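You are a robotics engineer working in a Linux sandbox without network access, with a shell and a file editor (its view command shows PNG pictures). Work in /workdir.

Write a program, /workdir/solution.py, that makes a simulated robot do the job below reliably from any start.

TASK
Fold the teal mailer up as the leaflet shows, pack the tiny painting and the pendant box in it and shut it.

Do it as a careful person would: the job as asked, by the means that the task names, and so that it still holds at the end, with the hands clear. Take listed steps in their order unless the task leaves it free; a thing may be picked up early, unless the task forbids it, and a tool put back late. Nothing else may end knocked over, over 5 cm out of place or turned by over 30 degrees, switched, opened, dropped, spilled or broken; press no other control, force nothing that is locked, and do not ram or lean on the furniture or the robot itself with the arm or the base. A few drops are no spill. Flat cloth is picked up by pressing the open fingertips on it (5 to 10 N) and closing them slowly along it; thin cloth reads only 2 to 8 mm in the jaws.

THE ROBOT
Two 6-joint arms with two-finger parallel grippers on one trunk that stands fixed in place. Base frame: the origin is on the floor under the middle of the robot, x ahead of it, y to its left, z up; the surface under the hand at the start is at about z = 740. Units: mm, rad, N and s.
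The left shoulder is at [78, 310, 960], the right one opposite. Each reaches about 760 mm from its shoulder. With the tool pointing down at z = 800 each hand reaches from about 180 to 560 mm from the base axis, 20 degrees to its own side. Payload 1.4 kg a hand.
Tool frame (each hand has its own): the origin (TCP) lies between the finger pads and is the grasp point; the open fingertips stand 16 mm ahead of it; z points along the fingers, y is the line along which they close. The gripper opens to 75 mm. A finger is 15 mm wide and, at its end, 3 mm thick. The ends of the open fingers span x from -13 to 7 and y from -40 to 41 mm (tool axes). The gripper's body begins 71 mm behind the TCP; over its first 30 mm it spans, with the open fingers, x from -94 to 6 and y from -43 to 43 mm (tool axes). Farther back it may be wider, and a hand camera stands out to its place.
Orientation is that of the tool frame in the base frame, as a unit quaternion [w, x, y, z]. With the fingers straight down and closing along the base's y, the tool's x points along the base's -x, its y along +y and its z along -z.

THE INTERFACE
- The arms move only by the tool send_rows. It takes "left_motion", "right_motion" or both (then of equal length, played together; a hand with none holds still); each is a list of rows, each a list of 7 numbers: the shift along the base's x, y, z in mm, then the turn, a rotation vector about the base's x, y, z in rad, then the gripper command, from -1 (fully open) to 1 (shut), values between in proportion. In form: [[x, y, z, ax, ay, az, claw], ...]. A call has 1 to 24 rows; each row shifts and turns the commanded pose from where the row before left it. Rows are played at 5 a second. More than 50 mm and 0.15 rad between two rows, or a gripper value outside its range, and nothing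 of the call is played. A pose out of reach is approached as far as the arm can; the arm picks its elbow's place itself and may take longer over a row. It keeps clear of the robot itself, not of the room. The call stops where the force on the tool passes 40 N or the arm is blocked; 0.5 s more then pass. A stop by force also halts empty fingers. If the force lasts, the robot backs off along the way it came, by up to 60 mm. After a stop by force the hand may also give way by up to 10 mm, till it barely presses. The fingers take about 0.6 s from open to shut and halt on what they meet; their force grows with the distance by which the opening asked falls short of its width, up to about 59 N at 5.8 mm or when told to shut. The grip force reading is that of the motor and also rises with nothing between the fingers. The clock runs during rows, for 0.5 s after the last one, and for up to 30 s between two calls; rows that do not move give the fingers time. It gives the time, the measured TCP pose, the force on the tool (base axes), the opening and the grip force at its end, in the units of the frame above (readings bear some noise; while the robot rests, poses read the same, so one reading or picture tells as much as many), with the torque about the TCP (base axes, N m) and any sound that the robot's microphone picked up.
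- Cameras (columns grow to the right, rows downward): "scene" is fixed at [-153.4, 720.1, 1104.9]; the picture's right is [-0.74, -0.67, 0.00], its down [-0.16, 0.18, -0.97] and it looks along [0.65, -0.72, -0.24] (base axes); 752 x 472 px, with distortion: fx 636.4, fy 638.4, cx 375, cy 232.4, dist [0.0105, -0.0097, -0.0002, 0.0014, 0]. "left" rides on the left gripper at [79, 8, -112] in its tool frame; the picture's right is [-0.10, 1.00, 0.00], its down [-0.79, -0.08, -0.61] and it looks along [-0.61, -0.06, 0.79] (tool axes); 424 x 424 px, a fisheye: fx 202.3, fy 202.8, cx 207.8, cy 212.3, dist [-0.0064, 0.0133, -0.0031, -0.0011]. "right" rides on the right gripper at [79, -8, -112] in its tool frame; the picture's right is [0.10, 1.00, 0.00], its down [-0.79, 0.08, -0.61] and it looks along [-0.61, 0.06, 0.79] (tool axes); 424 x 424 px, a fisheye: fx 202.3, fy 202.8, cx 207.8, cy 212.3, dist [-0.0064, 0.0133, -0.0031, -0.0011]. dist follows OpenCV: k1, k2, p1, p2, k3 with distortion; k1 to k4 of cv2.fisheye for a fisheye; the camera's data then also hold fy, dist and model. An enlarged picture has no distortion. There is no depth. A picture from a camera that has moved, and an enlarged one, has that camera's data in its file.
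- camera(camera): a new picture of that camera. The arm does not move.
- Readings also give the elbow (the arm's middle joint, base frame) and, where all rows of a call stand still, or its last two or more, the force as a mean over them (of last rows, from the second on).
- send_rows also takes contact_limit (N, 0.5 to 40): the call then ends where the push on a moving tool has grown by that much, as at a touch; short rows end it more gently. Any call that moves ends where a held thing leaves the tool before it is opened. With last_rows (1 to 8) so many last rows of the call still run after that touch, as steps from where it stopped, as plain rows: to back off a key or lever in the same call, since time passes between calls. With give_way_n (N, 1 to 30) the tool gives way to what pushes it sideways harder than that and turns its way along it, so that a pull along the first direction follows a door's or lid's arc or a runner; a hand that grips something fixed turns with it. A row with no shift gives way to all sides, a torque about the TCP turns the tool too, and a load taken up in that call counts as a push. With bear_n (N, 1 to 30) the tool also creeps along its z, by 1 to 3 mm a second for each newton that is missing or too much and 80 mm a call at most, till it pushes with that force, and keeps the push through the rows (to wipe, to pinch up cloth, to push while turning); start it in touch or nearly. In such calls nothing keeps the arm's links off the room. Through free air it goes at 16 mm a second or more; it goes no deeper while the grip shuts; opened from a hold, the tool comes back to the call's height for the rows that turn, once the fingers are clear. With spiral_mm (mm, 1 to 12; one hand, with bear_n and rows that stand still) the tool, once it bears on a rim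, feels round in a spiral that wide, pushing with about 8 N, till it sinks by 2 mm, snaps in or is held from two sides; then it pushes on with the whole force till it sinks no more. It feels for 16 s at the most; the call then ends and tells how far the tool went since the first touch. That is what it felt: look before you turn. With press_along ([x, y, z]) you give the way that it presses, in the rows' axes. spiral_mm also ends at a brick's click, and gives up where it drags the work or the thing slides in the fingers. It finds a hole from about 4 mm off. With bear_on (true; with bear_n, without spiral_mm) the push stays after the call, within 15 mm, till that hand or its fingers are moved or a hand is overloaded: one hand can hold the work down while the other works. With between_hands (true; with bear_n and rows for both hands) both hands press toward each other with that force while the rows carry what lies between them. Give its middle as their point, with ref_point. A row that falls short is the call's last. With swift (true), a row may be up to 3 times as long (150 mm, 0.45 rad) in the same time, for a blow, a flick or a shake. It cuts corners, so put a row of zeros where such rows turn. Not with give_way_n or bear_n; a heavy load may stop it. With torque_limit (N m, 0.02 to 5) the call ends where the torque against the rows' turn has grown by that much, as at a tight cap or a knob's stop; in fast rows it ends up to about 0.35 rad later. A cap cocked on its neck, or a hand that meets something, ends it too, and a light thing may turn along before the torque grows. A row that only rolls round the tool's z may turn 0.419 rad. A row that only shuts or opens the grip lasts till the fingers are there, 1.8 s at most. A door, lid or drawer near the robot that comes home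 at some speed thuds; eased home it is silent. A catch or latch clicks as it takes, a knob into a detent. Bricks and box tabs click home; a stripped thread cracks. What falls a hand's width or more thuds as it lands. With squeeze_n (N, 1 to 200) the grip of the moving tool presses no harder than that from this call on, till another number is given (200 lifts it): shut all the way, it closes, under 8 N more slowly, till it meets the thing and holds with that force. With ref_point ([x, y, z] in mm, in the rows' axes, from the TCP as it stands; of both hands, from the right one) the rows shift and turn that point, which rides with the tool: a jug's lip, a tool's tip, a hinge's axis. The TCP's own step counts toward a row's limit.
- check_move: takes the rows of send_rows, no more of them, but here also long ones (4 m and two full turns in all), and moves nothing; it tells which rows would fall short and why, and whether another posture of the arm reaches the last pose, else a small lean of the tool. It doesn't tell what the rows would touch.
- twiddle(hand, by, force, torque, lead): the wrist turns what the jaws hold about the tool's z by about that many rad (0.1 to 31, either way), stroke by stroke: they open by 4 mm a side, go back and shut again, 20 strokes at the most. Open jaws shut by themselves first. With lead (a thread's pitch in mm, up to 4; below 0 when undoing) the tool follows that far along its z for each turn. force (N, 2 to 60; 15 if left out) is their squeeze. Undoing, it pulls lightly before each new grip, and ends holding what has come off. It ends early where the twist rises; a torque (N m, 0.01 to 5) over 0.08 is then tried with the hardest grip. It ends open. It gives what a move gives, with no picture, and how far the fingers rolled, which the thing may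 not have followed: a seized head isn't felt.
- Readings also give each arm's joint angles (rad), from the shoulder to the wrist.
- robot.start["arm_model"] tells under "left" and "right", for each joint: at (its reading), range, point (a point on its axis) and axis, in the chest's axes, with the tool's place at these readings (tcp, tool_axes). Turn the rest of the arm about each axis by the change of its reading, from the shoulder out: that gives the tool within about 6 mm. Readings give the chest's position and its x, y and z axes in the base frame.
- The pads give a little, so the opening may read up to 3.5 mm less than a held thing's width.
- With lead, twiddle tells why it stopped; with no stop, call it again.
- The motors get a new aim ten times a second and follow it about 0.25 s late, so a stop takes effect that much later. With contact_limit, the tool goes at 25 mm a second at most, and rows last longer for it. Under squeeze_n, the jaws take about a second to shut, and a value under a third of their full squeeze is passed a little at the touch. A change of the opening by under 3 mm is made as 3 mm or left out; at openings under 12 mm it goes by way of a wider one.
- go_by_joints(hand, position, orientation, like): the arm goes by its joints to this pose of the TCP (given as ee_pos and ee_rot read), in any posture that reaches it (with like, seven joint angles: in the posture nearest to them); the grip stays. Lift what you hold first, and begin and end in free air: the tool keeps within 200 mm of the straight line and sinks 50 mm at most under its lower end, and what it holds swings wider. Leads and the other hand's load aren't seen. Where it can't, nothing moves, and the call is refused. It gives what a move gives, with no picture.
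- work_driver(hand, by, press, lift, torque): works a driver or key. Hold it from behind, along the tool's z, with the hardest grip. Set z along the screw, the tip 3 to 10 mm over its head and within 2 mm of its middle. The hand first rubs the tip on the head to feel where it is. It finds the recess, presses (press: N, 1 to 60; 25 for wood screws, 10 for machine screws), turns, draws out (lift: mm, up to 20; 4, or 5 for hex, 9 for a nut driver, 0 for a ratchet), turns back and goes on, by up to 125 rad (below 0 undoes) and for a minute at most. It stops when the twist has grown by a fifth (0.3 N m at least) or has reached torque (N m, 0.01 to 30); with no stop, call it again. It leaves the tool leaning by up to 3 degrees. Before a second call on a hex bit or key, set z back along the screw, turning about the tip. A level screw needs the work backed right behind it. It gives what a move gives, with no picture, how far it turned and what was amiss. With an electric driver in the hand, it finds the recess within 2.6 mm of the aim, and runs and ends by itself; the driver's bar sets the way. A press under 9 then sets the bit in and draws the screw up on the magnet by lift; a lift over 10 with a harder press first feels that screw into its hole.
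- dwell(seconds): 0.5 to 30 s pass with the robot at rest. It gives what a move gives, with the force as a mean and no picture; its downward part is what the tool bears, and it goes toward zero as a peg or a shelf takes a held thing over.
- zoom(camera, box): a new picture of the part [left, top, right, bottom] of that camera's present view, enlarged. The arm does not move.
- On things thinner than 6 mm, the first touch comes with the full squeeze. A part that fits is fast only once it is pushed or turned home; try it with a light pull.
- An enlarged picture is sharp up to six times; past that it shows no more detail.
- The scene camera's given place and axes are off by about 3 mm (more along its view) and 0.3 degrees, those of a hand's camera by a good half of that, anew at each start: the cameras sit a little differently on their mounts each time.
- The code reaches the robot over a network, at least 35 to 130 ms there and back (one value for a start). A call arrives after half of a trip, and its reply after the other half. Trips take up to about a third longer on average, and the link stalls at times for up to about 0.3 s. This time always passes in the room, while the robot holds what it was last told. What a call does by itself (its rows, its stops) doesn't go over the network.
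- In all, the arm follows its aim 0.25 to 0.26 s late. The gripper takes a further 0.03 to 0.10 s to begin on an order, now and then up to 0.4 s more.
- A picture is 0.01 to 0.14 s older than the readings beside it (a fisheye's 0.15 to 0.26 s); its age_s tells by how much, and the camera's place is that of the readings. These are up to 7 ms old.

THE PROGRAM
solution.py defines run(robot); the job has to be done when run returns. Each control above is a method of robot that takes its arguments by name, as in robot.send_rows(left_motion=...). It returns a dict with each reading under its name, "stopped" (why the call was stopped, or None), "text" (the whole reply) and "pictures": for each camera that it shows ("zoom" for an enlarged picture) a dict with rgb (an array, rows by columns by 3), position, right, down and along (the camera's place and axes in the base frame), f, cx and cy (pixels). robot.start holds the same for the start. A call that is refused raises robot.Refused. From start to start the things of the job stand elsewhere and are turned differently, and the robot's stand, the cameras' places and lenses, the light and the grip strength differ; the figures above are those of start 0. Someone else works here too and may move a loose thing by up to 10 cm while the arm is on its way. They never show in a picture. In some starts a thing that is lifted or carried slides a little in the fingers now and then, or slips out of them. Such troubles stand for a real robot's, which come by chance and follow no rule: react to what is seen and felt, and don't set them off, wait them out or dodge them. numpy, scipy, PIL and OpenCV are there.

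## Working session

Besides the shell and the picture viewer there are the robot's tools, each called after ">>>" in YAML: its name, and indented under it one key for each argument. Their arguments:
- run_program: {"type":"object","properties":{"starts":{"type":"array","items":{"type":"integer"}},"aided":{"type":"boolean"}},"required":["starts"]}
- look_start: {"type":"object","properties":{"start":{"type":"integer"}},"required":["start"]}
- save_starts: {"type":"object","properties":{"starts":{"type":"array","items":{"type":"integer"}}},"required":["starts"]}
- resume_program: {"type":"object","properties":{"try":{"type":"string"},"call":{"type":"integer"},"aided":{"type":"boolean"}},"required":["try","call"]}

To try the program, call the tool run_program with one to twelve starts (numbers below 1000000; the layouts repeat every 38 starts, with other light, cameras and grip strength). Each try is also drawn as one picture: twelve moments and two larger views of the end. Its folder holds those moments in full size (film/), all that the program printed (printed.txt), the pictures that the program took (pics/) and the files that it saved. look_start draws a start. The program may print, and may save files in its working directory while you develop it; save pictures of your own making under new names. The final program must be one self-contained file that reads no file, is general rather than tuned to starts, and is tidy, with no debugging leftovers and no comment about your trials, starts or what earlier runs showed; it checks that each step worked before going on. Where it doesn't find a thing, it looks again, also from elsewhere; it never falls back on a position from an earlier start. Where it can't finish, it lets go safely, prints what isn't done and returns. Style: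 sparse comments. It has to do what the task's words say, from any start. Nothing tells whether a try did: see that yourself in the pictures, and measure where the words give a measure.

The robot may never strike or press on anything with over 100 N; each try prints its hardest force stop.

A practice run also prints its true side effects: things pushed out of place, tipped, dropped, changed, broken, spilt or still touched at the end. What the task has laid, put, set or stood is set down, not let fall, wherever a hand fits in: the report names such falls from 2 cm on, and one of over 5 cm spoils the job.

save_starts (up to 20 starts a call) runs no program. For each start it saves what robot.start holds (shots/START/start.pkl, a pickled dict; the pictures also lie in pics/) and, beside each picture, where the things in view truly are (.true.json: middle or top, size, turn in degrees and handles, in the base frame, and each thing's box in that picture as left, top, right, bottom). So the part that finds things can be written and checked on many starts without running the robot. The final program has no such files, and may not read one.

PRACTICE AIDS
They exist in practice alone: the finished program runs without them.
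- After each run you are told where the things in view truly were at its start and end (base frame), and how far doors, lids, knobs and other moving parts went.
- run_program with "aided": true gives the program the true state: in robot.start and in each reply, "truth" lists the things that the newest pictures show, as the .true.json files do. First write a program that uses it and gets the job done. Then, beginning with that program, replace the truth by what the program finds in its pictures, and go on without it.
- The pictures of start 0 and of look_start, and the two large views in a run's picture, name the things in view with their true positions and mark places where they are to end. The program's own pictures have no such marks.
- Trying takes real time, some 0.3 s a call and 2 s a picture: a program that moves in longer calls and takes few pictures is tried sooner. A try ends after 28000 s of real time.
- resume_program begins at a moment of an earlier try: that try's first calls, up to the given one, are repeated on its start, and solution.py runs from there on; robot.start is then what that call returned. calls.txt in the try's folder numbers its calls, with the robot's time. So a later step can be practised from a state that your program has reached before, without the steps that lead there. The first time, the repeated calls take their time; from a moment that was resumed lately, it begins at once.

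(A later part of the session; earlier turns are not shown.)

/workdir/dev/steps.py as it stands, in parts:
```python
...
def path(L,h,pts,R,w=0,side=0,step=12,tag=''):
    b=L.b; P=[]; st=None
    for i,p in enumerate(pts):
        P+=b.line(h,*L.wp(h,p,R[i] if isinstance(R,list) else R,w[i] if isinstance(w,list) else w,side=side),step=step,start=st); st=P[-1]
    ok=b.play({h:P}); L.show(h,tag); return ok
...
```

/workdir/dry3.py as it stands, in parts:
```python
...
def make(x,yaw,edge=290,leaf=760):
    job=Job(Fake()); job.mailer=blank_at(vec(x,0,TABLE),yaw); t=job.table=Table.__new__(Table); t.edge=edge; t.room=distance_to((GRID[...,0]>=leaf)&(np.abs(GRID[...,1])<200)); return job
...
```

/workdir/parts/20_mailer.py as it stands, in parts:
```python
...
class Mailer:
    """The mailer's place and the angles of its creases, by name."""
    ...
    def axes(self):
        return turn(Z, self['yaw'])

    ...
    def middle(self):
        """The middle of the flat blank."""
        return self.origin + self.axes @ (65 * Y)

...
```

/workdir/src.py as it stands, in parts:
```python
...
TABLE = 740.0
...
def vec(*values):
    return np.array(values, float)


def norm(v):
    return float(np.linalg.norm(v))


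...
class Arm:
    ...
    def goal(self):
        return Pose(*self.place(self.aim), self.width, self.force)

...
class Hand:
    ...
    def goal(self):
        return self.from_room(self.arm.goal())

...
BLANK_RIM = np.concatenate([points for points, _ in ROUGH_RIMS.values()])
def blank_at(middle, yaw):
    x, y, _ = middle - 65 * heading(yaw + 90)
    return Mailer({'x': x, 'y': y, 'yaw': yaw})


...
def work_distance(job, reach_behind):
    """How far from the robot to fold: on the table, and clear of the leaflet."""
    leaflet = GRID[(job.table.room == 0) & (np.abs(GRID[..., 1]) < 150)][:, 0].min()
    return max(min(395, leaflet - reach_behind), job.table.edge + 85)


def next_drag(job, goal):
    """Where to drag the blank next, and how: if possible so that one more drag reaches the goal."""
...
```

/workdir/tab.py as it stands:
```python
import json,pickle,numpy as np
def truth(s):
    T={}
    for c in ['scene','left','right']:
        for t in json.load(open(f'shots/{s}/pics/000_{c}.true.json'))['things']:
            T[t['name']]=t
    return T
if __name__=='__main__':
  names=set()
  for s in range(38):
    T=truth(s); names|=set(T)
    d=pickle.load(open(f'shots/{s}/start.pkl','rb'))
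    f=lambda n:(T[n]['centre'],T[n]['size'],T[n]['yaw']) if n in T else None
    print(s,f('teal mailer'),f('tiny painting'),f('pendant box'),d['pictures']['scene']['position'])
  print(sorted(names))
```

```bash
cd /workdir && python3 dry3.py "[(450,-95,292,776)]"; cat > /tmp/dr3.py <<'E'
import sys; sys.path[:0]=['/workdir/dev','/workdir']
from dry3 import *
import tab,time
rng=np.random.default_rng(0)
for n in range(0,38):
    T=tab.truth(n); m=T['teal mailer']; b=Mailer({'x':m['centre'][0],'y':m['centre'][1],'yaw':m['yaw']})
    rim=(b.origin+BLANK_RIM@b.axes.T)[:,0]
    edge=min(310,rim.min()-5); leaf=max(570,rim.max()+15,edge+440)
    job=make(400,0,edge,leaf); job.mailer=b; o=[]; t=time.time()
    try:
      for k in range(6):
        b=job.mailer; goal=blank_at(vec(work_distance(job, 232), 0, TABLE), 180 * round(b['yaw'] / 180))
        if norm(b.middle - goal.middle) < 15 and abs(b['yaw'] - goal['yaw']) < 5: break
        end,hold=next_drag(job,goal); o.append('(%.0f %.0f %.0f l%d)'%(*end.middle[:2],end['yaw'],max(w[2] for w in hold.values())))
        job.mailer=blank_at(end.middle+rng.normal(0,4,3)*(1,1,0),end['yaw']+rng.normal(0,2))
    except Trouble: o.append('NONE')
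    print(n,m['centre'][:2],m['yaw'],'e%.0f l%.0f'%(edge,leaf),*o,'%.0fs'%(time.time()-t))
E
python3 /tmp/dr3.py
```

```text
450 -95
  lay_blank          reach 0.13 plat 46 table 37 xmax 650 gap 122 rows 86
  lift_lid_end       reach 0.49 plat 118 table -25 xmax 574 gap 208 rows 64
  fold_back          reach 0.33 plat 117 table -25 xmax 526 gap 35 rows 80
  fold_front         reach 0.33 plat 39 table -10 xmax 526 gap 15 rows 128
  turn_round         reach 0.38 plat 26 table 44 xmax 498 gap 93 rows 38
  fold_far_ears      reach 0.16 plat 23 table -4 xmax 602 gap 92 rows 95
  clasp_far_ears     reach 0.46 plat 67 table -1 xmax 439 gap 39 rows 56
  fold_near_ears     reach 0.16 plat 24 table 0 xmax 599 gap 74 rows 131
  close_first_side   reach 0.48 plat 68 table 2 xmax 477 gap 23 rows 117
  change_sides       reach 0.53 plat 63 table 4 xmax 437 gap 100 rows 56
  close_second_side  reach 0.48 plat 63 table 12 xmax 485 gap 21 rows 155
  pack               reach 0.71 plat 82 table 43 xmax 570 gap 121 rows 193
  crease_wings       reach 0.50 plat 104 table 101 xmax 534 gap 53 rows 68
  crease_tuck        reach 0.28 plat 60 table 31 xmax 537 gap 30 rows 85
  lower_lid          reach 0.36 plat 76 table 88 xmax 517 gap 84 rows 47
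  tuck_in            reach 0.52 plat 100 table 35 xmax 499 gap 77 rows 79
  press_shut         reach 0.58 plat 110 table 82 xmax 492 gap 131 rows 16
  stand_back         reach 0.72 plat 138 table 124 xmax 492 gap 202 rows 13
0 [428.0, -40.0] -107.0 e286 l726 (395 0 -180 l21) 0s
1 [438.0, 67.0] -141.0 e239 l679 (395 0 -180 l0) 0s
2 [420.0, 5.0] -67.0 e271 l711 (395 0 0 l14) 0s
3 [418.0, -116.0] -83.0 e290 l730 (425 0 0 l21) (395 0 0 l0) 1s
4 [418.0, -22.0] 141.0 e193 l633 (395 0 180 l7) 0s
5 [424.0, -20.0] -95.0 e299 l739 (425 0 -180 l14) (395 0 -180 l0) 1s
6 [363.0, -11.0] 51.0 e112 l570 (326 15 0 l0) (340 0 0 l0) 0s
7 [406.0, -103.0] -49.0 e226 l666 (395 0 0 l0) 0s
8 [407.0, -99.0] 28.0 e193 l633 (395 0 0 l0) 0s
9 [428.0, -56.0] -134.0 e242 l682 (395 0 -180 l0) 0s
10 [381.0, -182.0] -61.0 e227 l667 (395 0 0 l7) 0s
11 [440.0, -125.0] -41.0 e244 l684 (395 0 0 l0) 0s
12 [459.0, -115.0] -79.0 e310 l750 (455 0 0 l21) (395 0 0 l7) 1s
13 [362.0, -147.0] 35.0 e142 l582 (322 0 0 l0) (352 0 0 l0) 0s
14 [494.0, 26.0] -179.0 e275 l723 (395 0 -180 l0) 0s
15 [501.0, -78.0] 137.0 e269 l709 (455 0 180 l7) (395 0 180 l0) 1s
16 [449.0, -36.0] -144.0 e245 l685 (395 0 -180 l0) 0s
17 [474.0, 10.0] 104.0 e194 l634 (365 -0 169 l14) (395 0 180 l0) 1s
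18 [389.0, 40.0] 30.0 e177 l617 (388 0 0 l0) 0s
19 [461.0, 52.0] -104.0 e310 l751 (455 0 -180 l14) (395 0 -180 l7) 1s
20 [387.0, 27.0] -67.0 e238 l678 (395 0 0 l0) 0s
21 [432.0, 40.0] 24.0 e214 l660 (395 0 0 l0) 0s
22 [448.0, -176.0] -104.0 e310 l750 (455 0 -180 l0) (395 0 -180 l7) 1s
23 [391.0, -23.0] -72.0 e248 l688 (395 0 0 l0) 0s
24 [290.0, -112.0] -58.0 e132 l572 (344 0 0 l14) 0s
25 [401.0, -151.0] -108.0 e258 l698 (395 0 -180 l0) 0s
26 [323.0, 46.0] 163.0 e102 l570 (340 0 180 l0) 0s
27 [550.0, 79.0] 47.0 e308 l748 (455 0 12 l7) (395 0 0 l0) 1s
28 [279.0, -185.0] -59.0 e123 l570 (340 0 -12 l0) (340 0 0 l0) 0s
29 [464.0, -112.0] -43.0 e272 l712 (395 0 0 l14) 0s
30 [329.0, -67.0] -97.0 e201 l641 (395 0 -180 l7) 0s
31 [479.0, -97.0] 20.0 e259 l709 (395 0 0 l0) 0s
32 [384.0, 7.0] 67.0 e109 l570 (310 0 0 l21) (340 0 0 l0) 0s
33 [449.0, 62.0] -178.0 e229 l679 (395 0 -180 l0) 0s
34 [401.0, 75.0] -55.0 e236 l676 (395 0 0 l0) 0s
35 [433.0, -98.0] -98.0 e304 l744 (455 0 -180 l21) (395 0 -180 l7) 1s
36 [367.0, -26.0] -112.0 e219 l659 (395 0 -180 l0) 0s
37 [443.0, -59.0] 130.0 e194 l634 (365 0 180 l21) (395 0 180 l0) 0s
```

>>> run_program:
  starts: [43,42,44,66]
  aided: true

```text
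start 43: the program ran to its end; ended at 295 s after 199 calls; force stops 0; side effects: post box front is still touched; picture: runs/068_start43/film.png
truly, at the start (base frame, mm): teal mailer middle [424.0, -20.0, 741.0], turned -95.0 degrees; tiny painting middle [520.0, 313.0, 748.0], turned -130.0 degrees; teal mailer inside top [428.0, -20.0, 743.0], turned -95.0 degrees; pendant box middle [666.0, -204.0, 749.0], turned -121.0 degrees; teal mailer right inner wall middle [408.0, -202.0, 741.0], turned to 0.0 degrees (shut 90.0, open 0.0); teal mailer right wall top middle [411.0, -170.0, 741.0], turned to 0.0 degrees (shut 90.0, open 0.0); teal mailer left inner wall middle [440.0, 163.0, 741.0], turned to 0.0 degrees (shut 90.0, open 0.0); teal mailer right outer wall middle [414.0, -137.0, 741.0], turned to -0.0 degrees (shut 90.0, open 0.0); teal mailer right front ear middle [333.0, -121.0, 741.0], turned to -0.0 degrees (shut 90.0, open 0.0)
truly, at the end (base frame, mm): teal mailer middle [399.0, -3.0, 742.0], turned -90.0 degrees; tiny painting middle [524.0, 400.0, 748.0], turned 180.0 degrees; teal mailer inside top [403.0, -3.0, 743.0], turned -90.0 degrees; pendant box middle [511.0, -396.0, 749.0], turned 174.0 degrees; teal mailer front wall middle [346.0, -4.0, 771.0], turned to 90.4 degrees (shut 90.0, open 0.0); teal mailer right front ear middle [346.0, -112.0, 770.0], turned to -0.9 degrees (shut 90.0, open 0.0); teal mailer left front ear middle [344.0, 105.0, 770.0], turned to -0.9 degrees (shut 90.0, open 0.0); teal mailer right outer wall middle [400.0, -121.0, 742.0], turned to -0.0 degrees (shut 90.0, open 0.0); teal mailer left inner wall middle [398.0, 180.0, 743.0], turned to -0.0 degrees (shut 90.0, open 0.0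); teal mailer left wall top middle [398.0, 148.0, 742.0], turned to 0.0 degrees (shut 90.0, open 0.0); teal mailer left outer wall middle [398.0, 115.0, 742.0], turned to 0.9 degrees (shut 90.0, open 0.0); teal mailer right wall top middle [400.0, -154.0, 742.0], turned to 0.0 degrees (shut 90.0, open 0.0); teal mailer back wall middle [464.0, -3.0, 769.0], turned to 69.9 degrees (shut 90.0, open 0.0); teal mailer right back ear middle [464.0, -111.0, 768.0], turned to -0.9 degrees (shut 90.0, open 0.0); teal mailer right inner wall middle [401.0, -186.0, 742.0], turned to -0.0 degrees (shut 90.0, open 0.0); teal mailer left back ear middle [440.0, 84.0, 776.0], turned to 84.7 degrees (shut 90.0, open 0.0)
truly, parts that move: teal mailer right inner wall turns from 90 (shut) to 0 (open) degrees: 0 at the start, 0 to 0 on the way, -0 at the end; teal mailer right wall top turns from 90 (shut) to 0 (open) degrees: 0 at the start, 0 to 0.1 on the way, 0 at the end; teal mailer left inner wall turns from 90 (shut) to 0 (open) degrees: 0 at the start, 0 to 0 on the way, -0 at the end; teal mailer right outer wall turns from 90 (shut) to 0 (open) degrees: -0 at the start, -0.1 to 0.1 on the way, -0 at the end; teal mailer right front ear turns from 90 (shut) to 0 (open) degrees: -0 at the start, -5.3 to -0 on the way, -0.9 at the end; teal mailer left wall top turns from 90 (shut) to 0 (open) degrees: 0 at the start, 0 to 0.1 on the way, 0 at the end; teal mailer left front ear turns from 90 (shut) to 0 (open) degrees: -0 at the start, -5.3 to 0.1 on the way, -0.9 at the end; teal mailer right back ear turns from 90 (shut) to 0 (open) degrees: 0 at the start, -6.3 to 0 on the way, -0.9 at the end

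start 42: the program ran to its end; ended at 299 s after 202 calls; force stops 0; side effects: post box front is still touched; picture: runs/068_start42/film.png
truly, at the start (base frame, mm): teal mailer middle [418.0, -22.0, 741.0], turned 141.0 degrees; tiny painting middle [344.0, 207.0, 748.0], turned 21.0 degrees; teal mailer inside top [415.0, -25.0, 743.0], turned 141.0 degrees; pendant box middle [411.0, -436.0, 749.0], turned -134.0 degrees; teal mailer right wall top middle [301.0, 74.0, 741.0], turned to 0.0 degrees (shut 90.0, open 0.0); teal mailer right outer wall middle [327.0, 53.0, 741.0], turned to -0.0 degrees (shut 90.0, open 0.0); teal mailer right inner wall middle [276.0, 94.0, 741.0], turned to 0.0 degrees (shut 90.0, open 0.0); teal mailer right front ear middle [386.0, 110.0, 741.0], turned to -0.0 degrees (shut 90.0, open 0.0); teal mailer right back ear middle [282.0, -17.0, 741.0], turned to 0.0 degrees (shut 90.0, open 0.0); teal mailer front wall middle [471.0, 42.0, 741.0], turned to 0.0 degrees (shut 90.0, open 0.0); teal mailer lid middle [313.0, -150.0, 741.0], turned to -0.0 degrees (shut 90.0, open 0.0); teal mailer back wall middle [365.0, -87.0, 741.0], turned to -0.0 degrees (shut 90.0, open 0.0); teal mailer tuck flap middle [264.0, -210.0, 741.0], turned to -0.0 degrees (shut 90.0, open 0.0); teal mailer right lid wing middle [237.0, -88.0, 741.0], turned to 0.0 degrees (shut 90.0, open 0.0); teal mailer left lid wing middle [389.0, -213.0, 741.0], turned to 0.0 degrees (shut 90.0, open 0.0); teal mailer left back ear middle [450.0, -154.0, 741.0], turned to 0.0 degrees (shut 90.0, open 0.0)
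truly, at the end (base frame, mm): teal mailer middle [401.0, -3.0, 741.0], turned -90.0 degrees; tiny painting middle [516.0, 394.0, 748.0], turned 0.0 degrees; teal mailer inside top [405.0, -3.0, 743.0], turned -90.0 degrees; pendant box middle [489.0, -422.0, 749.0], turned 179.0 degrees; teal mailer front wall middle [347.0, -3.0, 771.0], turned to 89.1 degrees (shut 90.0, open 0.0); teal mailer right front ear middle [347.0, -112.0, 770.0], turned to -0.9 degrees (shut 90.0, open 0.0); teal mailer left front ear middle [346.0, 105.0, 770.0], turned to -0.9 degrees (shut 90.0, open 0.0); teal mailer right outer wall middle [401.0, -121.0, 742.0], turned to 0.3 degrees (shut 90.0, open 0.0); teal mailer left inner wall middle [401.0, 180.0, 743.0], turned to 0.0 degrees (shut 90.0, open 0.0); teal mailer left wall top middle [401.0, 148.0, 742.0], turned to 0.0 degrees (shut 90.0, open 0.0); teal mailer left outer wall middle [401.0, 115.0, 742.0], turned to 0.7 degrees (shut 90.0, open 0.0); teal mailer right wall top middle [401.0, -154.0, 742.0], turned to -0.0 degrees (shut 90.0, open 0.0); teal mailer back wall middle [464.0, -3.0, 770.0], turned to 73.0 degrees (shut 90.0, open 0.0); teal mailer right back ear middle [464.0, -112.0, 768.0], turned to -0.9 degrees (shut 90.0, open 0.0); teal mailer right inner wall middle [402.0, -186.0, 742.0], turned to -0.0 degrees (shut 90.0, open 0.0); teal mailer left back ear middle [441.0, 86.0, 775.0], turned to 80.7 degrees (shut 90.0, open 0.0)
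truly, parts that move: teal mailer right wall top turns from 90 (shut) to 0 (open) degrees: 0 at the start, 0 to 0 on the way, -0 at the end; teal mailer right outer wall turns from 90 (shut) to 0 (open) degrees: -0 at the start, -0 to 0.7 on the way, 0.3 at the end; teal mailer right inner wall turns from 90 (shut) to 0 (open) degrees: 0 at the start, 0 to 0 on the way, -0 at the end; teal mailer right front ear turns from 90 (shut) to 0 (open) degrees: -0 at the start, -7.3 to 0.1 on the way, -0.9 at the end; teal mailer right back ear turns from 90 (shut) to 0 (open) degrees: 0 at the start, -6 to 0 on the way, -0.9 at the end; teal mailer front wall turns from 90 (shut) to 0 (open) degrees: 0 at the start, 0 to 138.3 on the way, 89.1 at the end; teal mailer lid turns from 90 (shut) to 0 (open) degrees: -0 at the start, -0 to 31.2 on the way, 10.8 at the end; teal mailer back wall turns from 90 (shut) to 0 (open) degrees: -0 at the start, -0 to 137.7 on the way, 73 at the end

start 44: the program ran to its end; ended at 219 s after 205 calls; force stops 0; side effects: none; picture: runs/068_start44/film.png
truly, at the start (base frame, mm): teal mailer middle [363.0, -11.0, 741.0], turned 51.0 degrees; tiny painting middle [465.0, 251.0, 748.0], turned -107.0 degrees; teal mailer inside top [360.0, -8.0, 743.0], turned 51.0 degrees; pendant box middle [300.0, -279.0, 749.0], turned -21.0 degrees; teal mailer lid middle [236.0, 94.0, 741.0], turned to -0.0 degrees (shut 90.0, open 0.0); teal mailer back wall middle [299.0, 42.0, 741.0], turned to -0.0 degrees (shut 90.0, open 0.0); teal mailer left lid wing middle [173.0, 18.0, 741.0], turned to 0.0 degrees (shut 90.0, open 0.0); teal mailer right lid wing middle [298.0, 171.0, 741.0], turned to 0.0 degrees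 (shut 90.0, open 0.0); teal mailer tuck flap middle [175.0, 144.0, 741.0], turned to -0.0 degrees (shut 90.0, open 0.0); teal mailer left back ear middle [231.0, -43.0, 741.0], turned to 0.0 degrees (shut 90.0, open 0.0); teal mailer right back ear middle [369.0, 125.0, 741.0], turned to 0.0 degrees (shut 90.0, open 0.0); teal mailer left wall top middle [268.0, -127.0, 741.0], turned to 0.0 degrees (shut 90.0, open 0.0); teal mailer left outer wall middle [289.0, -102.0, 741.0], turned to -0.0 degrees (shut 90.0, open 0.0); teal mailer left inner wall middle [247.0, -152.0, 741.0], turned to 0.0 degrees (shut 90.0, open 0.0); teal mailer left front ear middle [358.0, -147.0, 741.0], turned to -0.0 degrees (shut 90.0, open 0.0); teal mailer right outer wall middle [438.0, 80.0, 741.0], turned to -0.0 degrees (shut 90.0, open 0.0)
truly, at the end (base frame, mm): teal mailer middle [369.0, -61.0, 742.0], turned 10.0 degrees; tiny painting middle [510.0, 404.0, 748.0], turned -180.0 degrees; teal mailer inside top [368.0, -57.0, 743.0], turned 10.0 degrees; pendant box middle [513.0, -398.0, 749.0], turned 0.0 degrees; teal mailer front wall middle [384.0, -143.0, 742.0], turned to -0.0 degrees (shut 90.0, open 0.0); teal mailer right lid wing middle [436.0, 120.0, 742.0], turned to -0.0 degrees (shut 90.0, open 0.0); teal mailer right front ear middle [491.0, -122.0, 742.0], turned to 0.0 degrees (shut 90.0, open 0.0); teal mailer left front ear middle [277.0, -162.0, 742.0], turned to 0.0 degrees (shut 90.0, open 0.0); teal mailer right back ear middle [461.0, 39.0, 742.0], turned to 0.0 degrees (shut 90.0, open 0.0); teal mailer lid middle [339.0, 101.0, 742.0], turned to -0.0 degrees (shut 90.0, open 0.0); teal mailer tuck flap middle [325.0, 178.0, 742.0], turned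 to 0.0 degrees (shut 90.0, open 0.0); teal mailer right outer wall middle [485.0, -40.0, 742.0], turned to 0.0 degrees (shut 90.0, open 0.0); teal mailer left outer wall middle [253.0, -83.0, 742.0], turned to 0.0 degrees (shut 90.0, open 0.0); teal mailer back wall middle [354.0, 21.0, 742.0], turned to 0.0 degrees (shut 90.0, open 0.0); teal mailer right wall top middle [517.0, -34.0, 742.0], turned to 0.1 degrees (shut 90.0, open 0.0); teal mailer left wall top middle [221.0, -89.0, 742.0], turned to 0.0 degrees (shut 90.0, open 0.0)
truly, parts that move: teal mailer lid turns from 90 (shut) to 0 (open) degrees: -0 at the start, -0 to -0 on the way, -0 at the end; teal mailer back wall turns from 90 (shut) to 0 (open) degrees: -0 at the start, -0 to -0 on the way, 0 at the end; teal mailer left lid wing turns from 90 (shut) to 0 (open) degrees: 0 at the start, 0 to 0 on the way, 0 at the end; teal mailer right lid wing turns from 90 (shut) to 0 (open) degrees: 0 at the start, 0 to 0 on the way, -0 at the end; teal mailer tuck flap turns from 90 (shut) to 0 (open) degrees: -0 at the start, -0 to -0 on the way, 0 at the end; teal mailer left back ear turns from 90 (shut) to 0 (open) degrees: 0 at the start, 0 to 0 on the way, 0 at the end; teal mailer right back ear turns from 90 (shut) to 0 (open) degrees: 0 at the start, 0 to 0 on the way, 0 at the end; teal mailer left wall top turns from 90 (shut) to 0 (open) degrees: 0 at the start, 0 to 0 on the way, 0 at the end

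start 66: the program ran to its end; ended at 203 s after 205 calls; force stops 0; side effects: none; picture: runs/068_start66/film.png
truly, at the start (base frame, mm): teal mailer middle [279.0, -185.0, 741.0], turned -59.0 degrees; tiny painting middle [272.0, 170.0, 748.0], turned 117.0 degrees; teal mailer inside top [282.0, -183.0, 743.0], turned -59.0 degrees; pendant box middle [352.0, -479.0, 749.0], turned -45.0 degrees; teal mailer left back ear middle [292.0, -50.0, 741.0], turned to 0.0 degrees (shut 90.0, open 0.0); teal mailer left wall top middle [200.0, -57.0, 741.0], turned to 0.0 degrees (shut 90.0, open 0.0); teal mailer left outer wall middle [217.0, -85.0, 741.0], turned to -0.0 degrees (shut 90.0, open 0.0); teal mailer left inner wall middle [183.0, -29.0, 741.0], turned to 0.0 degrees (shut 90.0, open 0.0); teal mailer left lid wing middle [369.0, -15.0, 741.0], turned to 0.0 degrees (shut 90.0, open 0.0); teal mailer back wall middle [350.0, -142.0, 741.0], turned to -0.0 degrees (shut 90.0, open 0.0); teal mailer lid middle [420.0, -99.0, 741.0], turned to -0.0 degrees (shut 90.0, open 0.0); teal mailer left front ear middle [152.0, -135.0, 741.0], turned to -0.0 degrees (shut 90.0, open 0.0); teal mailer tuck flap middle [487.0, -58.0, 741.0], turned to -0.0 degrees (shut 90.0, open 0.0); teal mailer front wall middle [208.0, -229.0, 741.0], turned to 0.0 degrees (shut 90.0, open 0.0); teal mailer right back ear middle [406.0, -235.0, 741.0], turned to 0.0 degrees (shut 90.0, open 0.0); teal mailer right lid wing middle [472.0, -183.0, 741.0], turned to 0.0 degrees (shut 90.0, open 0.0)
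truly, at the end (base frame, mm): teal mailer middle [411.0, -58.0, 742.0], turned -8.0 degrees; tiny painting middle [519.0, 401.0, 748.0], turned 180.0 degrees; teal mailer inside top [411.0, -54.0, 743.0], turned -8.0 degrees; pendant box middle [514.0, -415.0, 749.0], turned 1.0 degrees; teal mailer front wall middle [398.0, -140.0, 742.0], turned to -0.0 degrees (shut 90.0, open 0.0); teal mailer left lid wing middle [338.0, 121.0, 742.0], turned to -0.0 degrees (shut 90.0, open 0.0); teal mailer right front ear middle [506.0, -155.0, 742.0], turned to 0.2 degrees (shut 90.0, open 0.0); teal mailer left front ear middle [291.0, -123.0, 742.0], turned to 0.0 degrees (shut 90.0, open 0.0); teal mailer left back ear middle [315.0, 39.0, 742.0], turned to 0.0 degrees (shut 90.0, open 0.0); teal mailer lid middle [435.0, 105.0, 742.0], turned to 0.0 degrees (shut 90.0, open 0.0); teal mailer tuck flap middle [447.0, 183.0, 742.0], turned to 0.0 degrees (shut 90.0, open 0.0); teal mailer right outer wall middle [527.0, -76.0, 742.0], turned to -0.0 degrees (shut 90.0, open 0.0); teal mailer left outer wall middle [294.0, -41.0, 742.0], turned to -0.0 degrees (shut 90.0, open 0.0); teal mailer back wall middle [423.0, 25.0, 742.0], turned to 0.0 degrees (shut 90.0, open 0.0); teal mailer right wall top middle [560.0, -80.0, 742.0], turned to 0.2 degrees (shut 90.0, open 0.0); teal mailer left wall top middle [261.0, -36.0, 742.0], turned to 0.0 degrees (shut 90.0, open 0.0)
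truly, parts that move: teal mailer left back ear turns from 90 (shut) to 0 (open) degrees: 0 at the start, 0 to 0 on the way, 0 at the end; teal mailer left wall top turns from 90 (shut) to 0 (open) degrees: 0 at the start, 0 to 0 on the way, 0 at the end; teal mailer left outer wall turns from 90 (shut) to 0 (open) degrees: -0 at the start, -0 to -0 on the way, -0 at the end; teal mailer left inner wall turns from 90 (shut) to 0 (open) degrees: 0 at the start, 0 to 0 on the way, 0 at the end; teal mailer left lid wing turns from 90 (shut) to 0 (open) degrees: 0 at the start, 0 to 0 on the way, -0 at the end; teal mailer back wall turns from 90 (shut) to 0 (open) degrees: -0 at the start, -0 to -0 on the way, 0 at the end; teal mailer lid turns from 90 (shut) to 0 (open) degrees: -0 at the start, -0 to -0 on the way, 0 at the end; teal mailer left front ear turns from 90 (shut) to 0 (open) degrees: -0 at the start, -0 to -0 on the way, 0 at the end
```

```bash
cd /workdir && ls && wc -l parts/*.py
```

```text
__pycache__
build.py
calib.pkl
dev
dry.py
dry2.py
dry3.py
final.py
fit0.py
last.sh
lg.sh
mont.py
parts
pic.py
pics
plot.py
res.sh
runs
shots
snap.py
solution.py
src.py
start0
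states
t.py
t2.py
tab.py
v
  351 parts/10_base.py
  105 parts/20_mailer.py
  192 parts/30_vision.py
  135 parts/35_table.py
  100 parts/40_eyes.py
   97 parts/50_hand.py
   64 parts/60_job.py
  129 parts/65_goods.py
  124 parts/70_drag.py
  121 parts/75_walls.py
  180 parts/80_sides.py
  163 parts/85_shut.py
    7 parts/90_run.py
 1768 total
```

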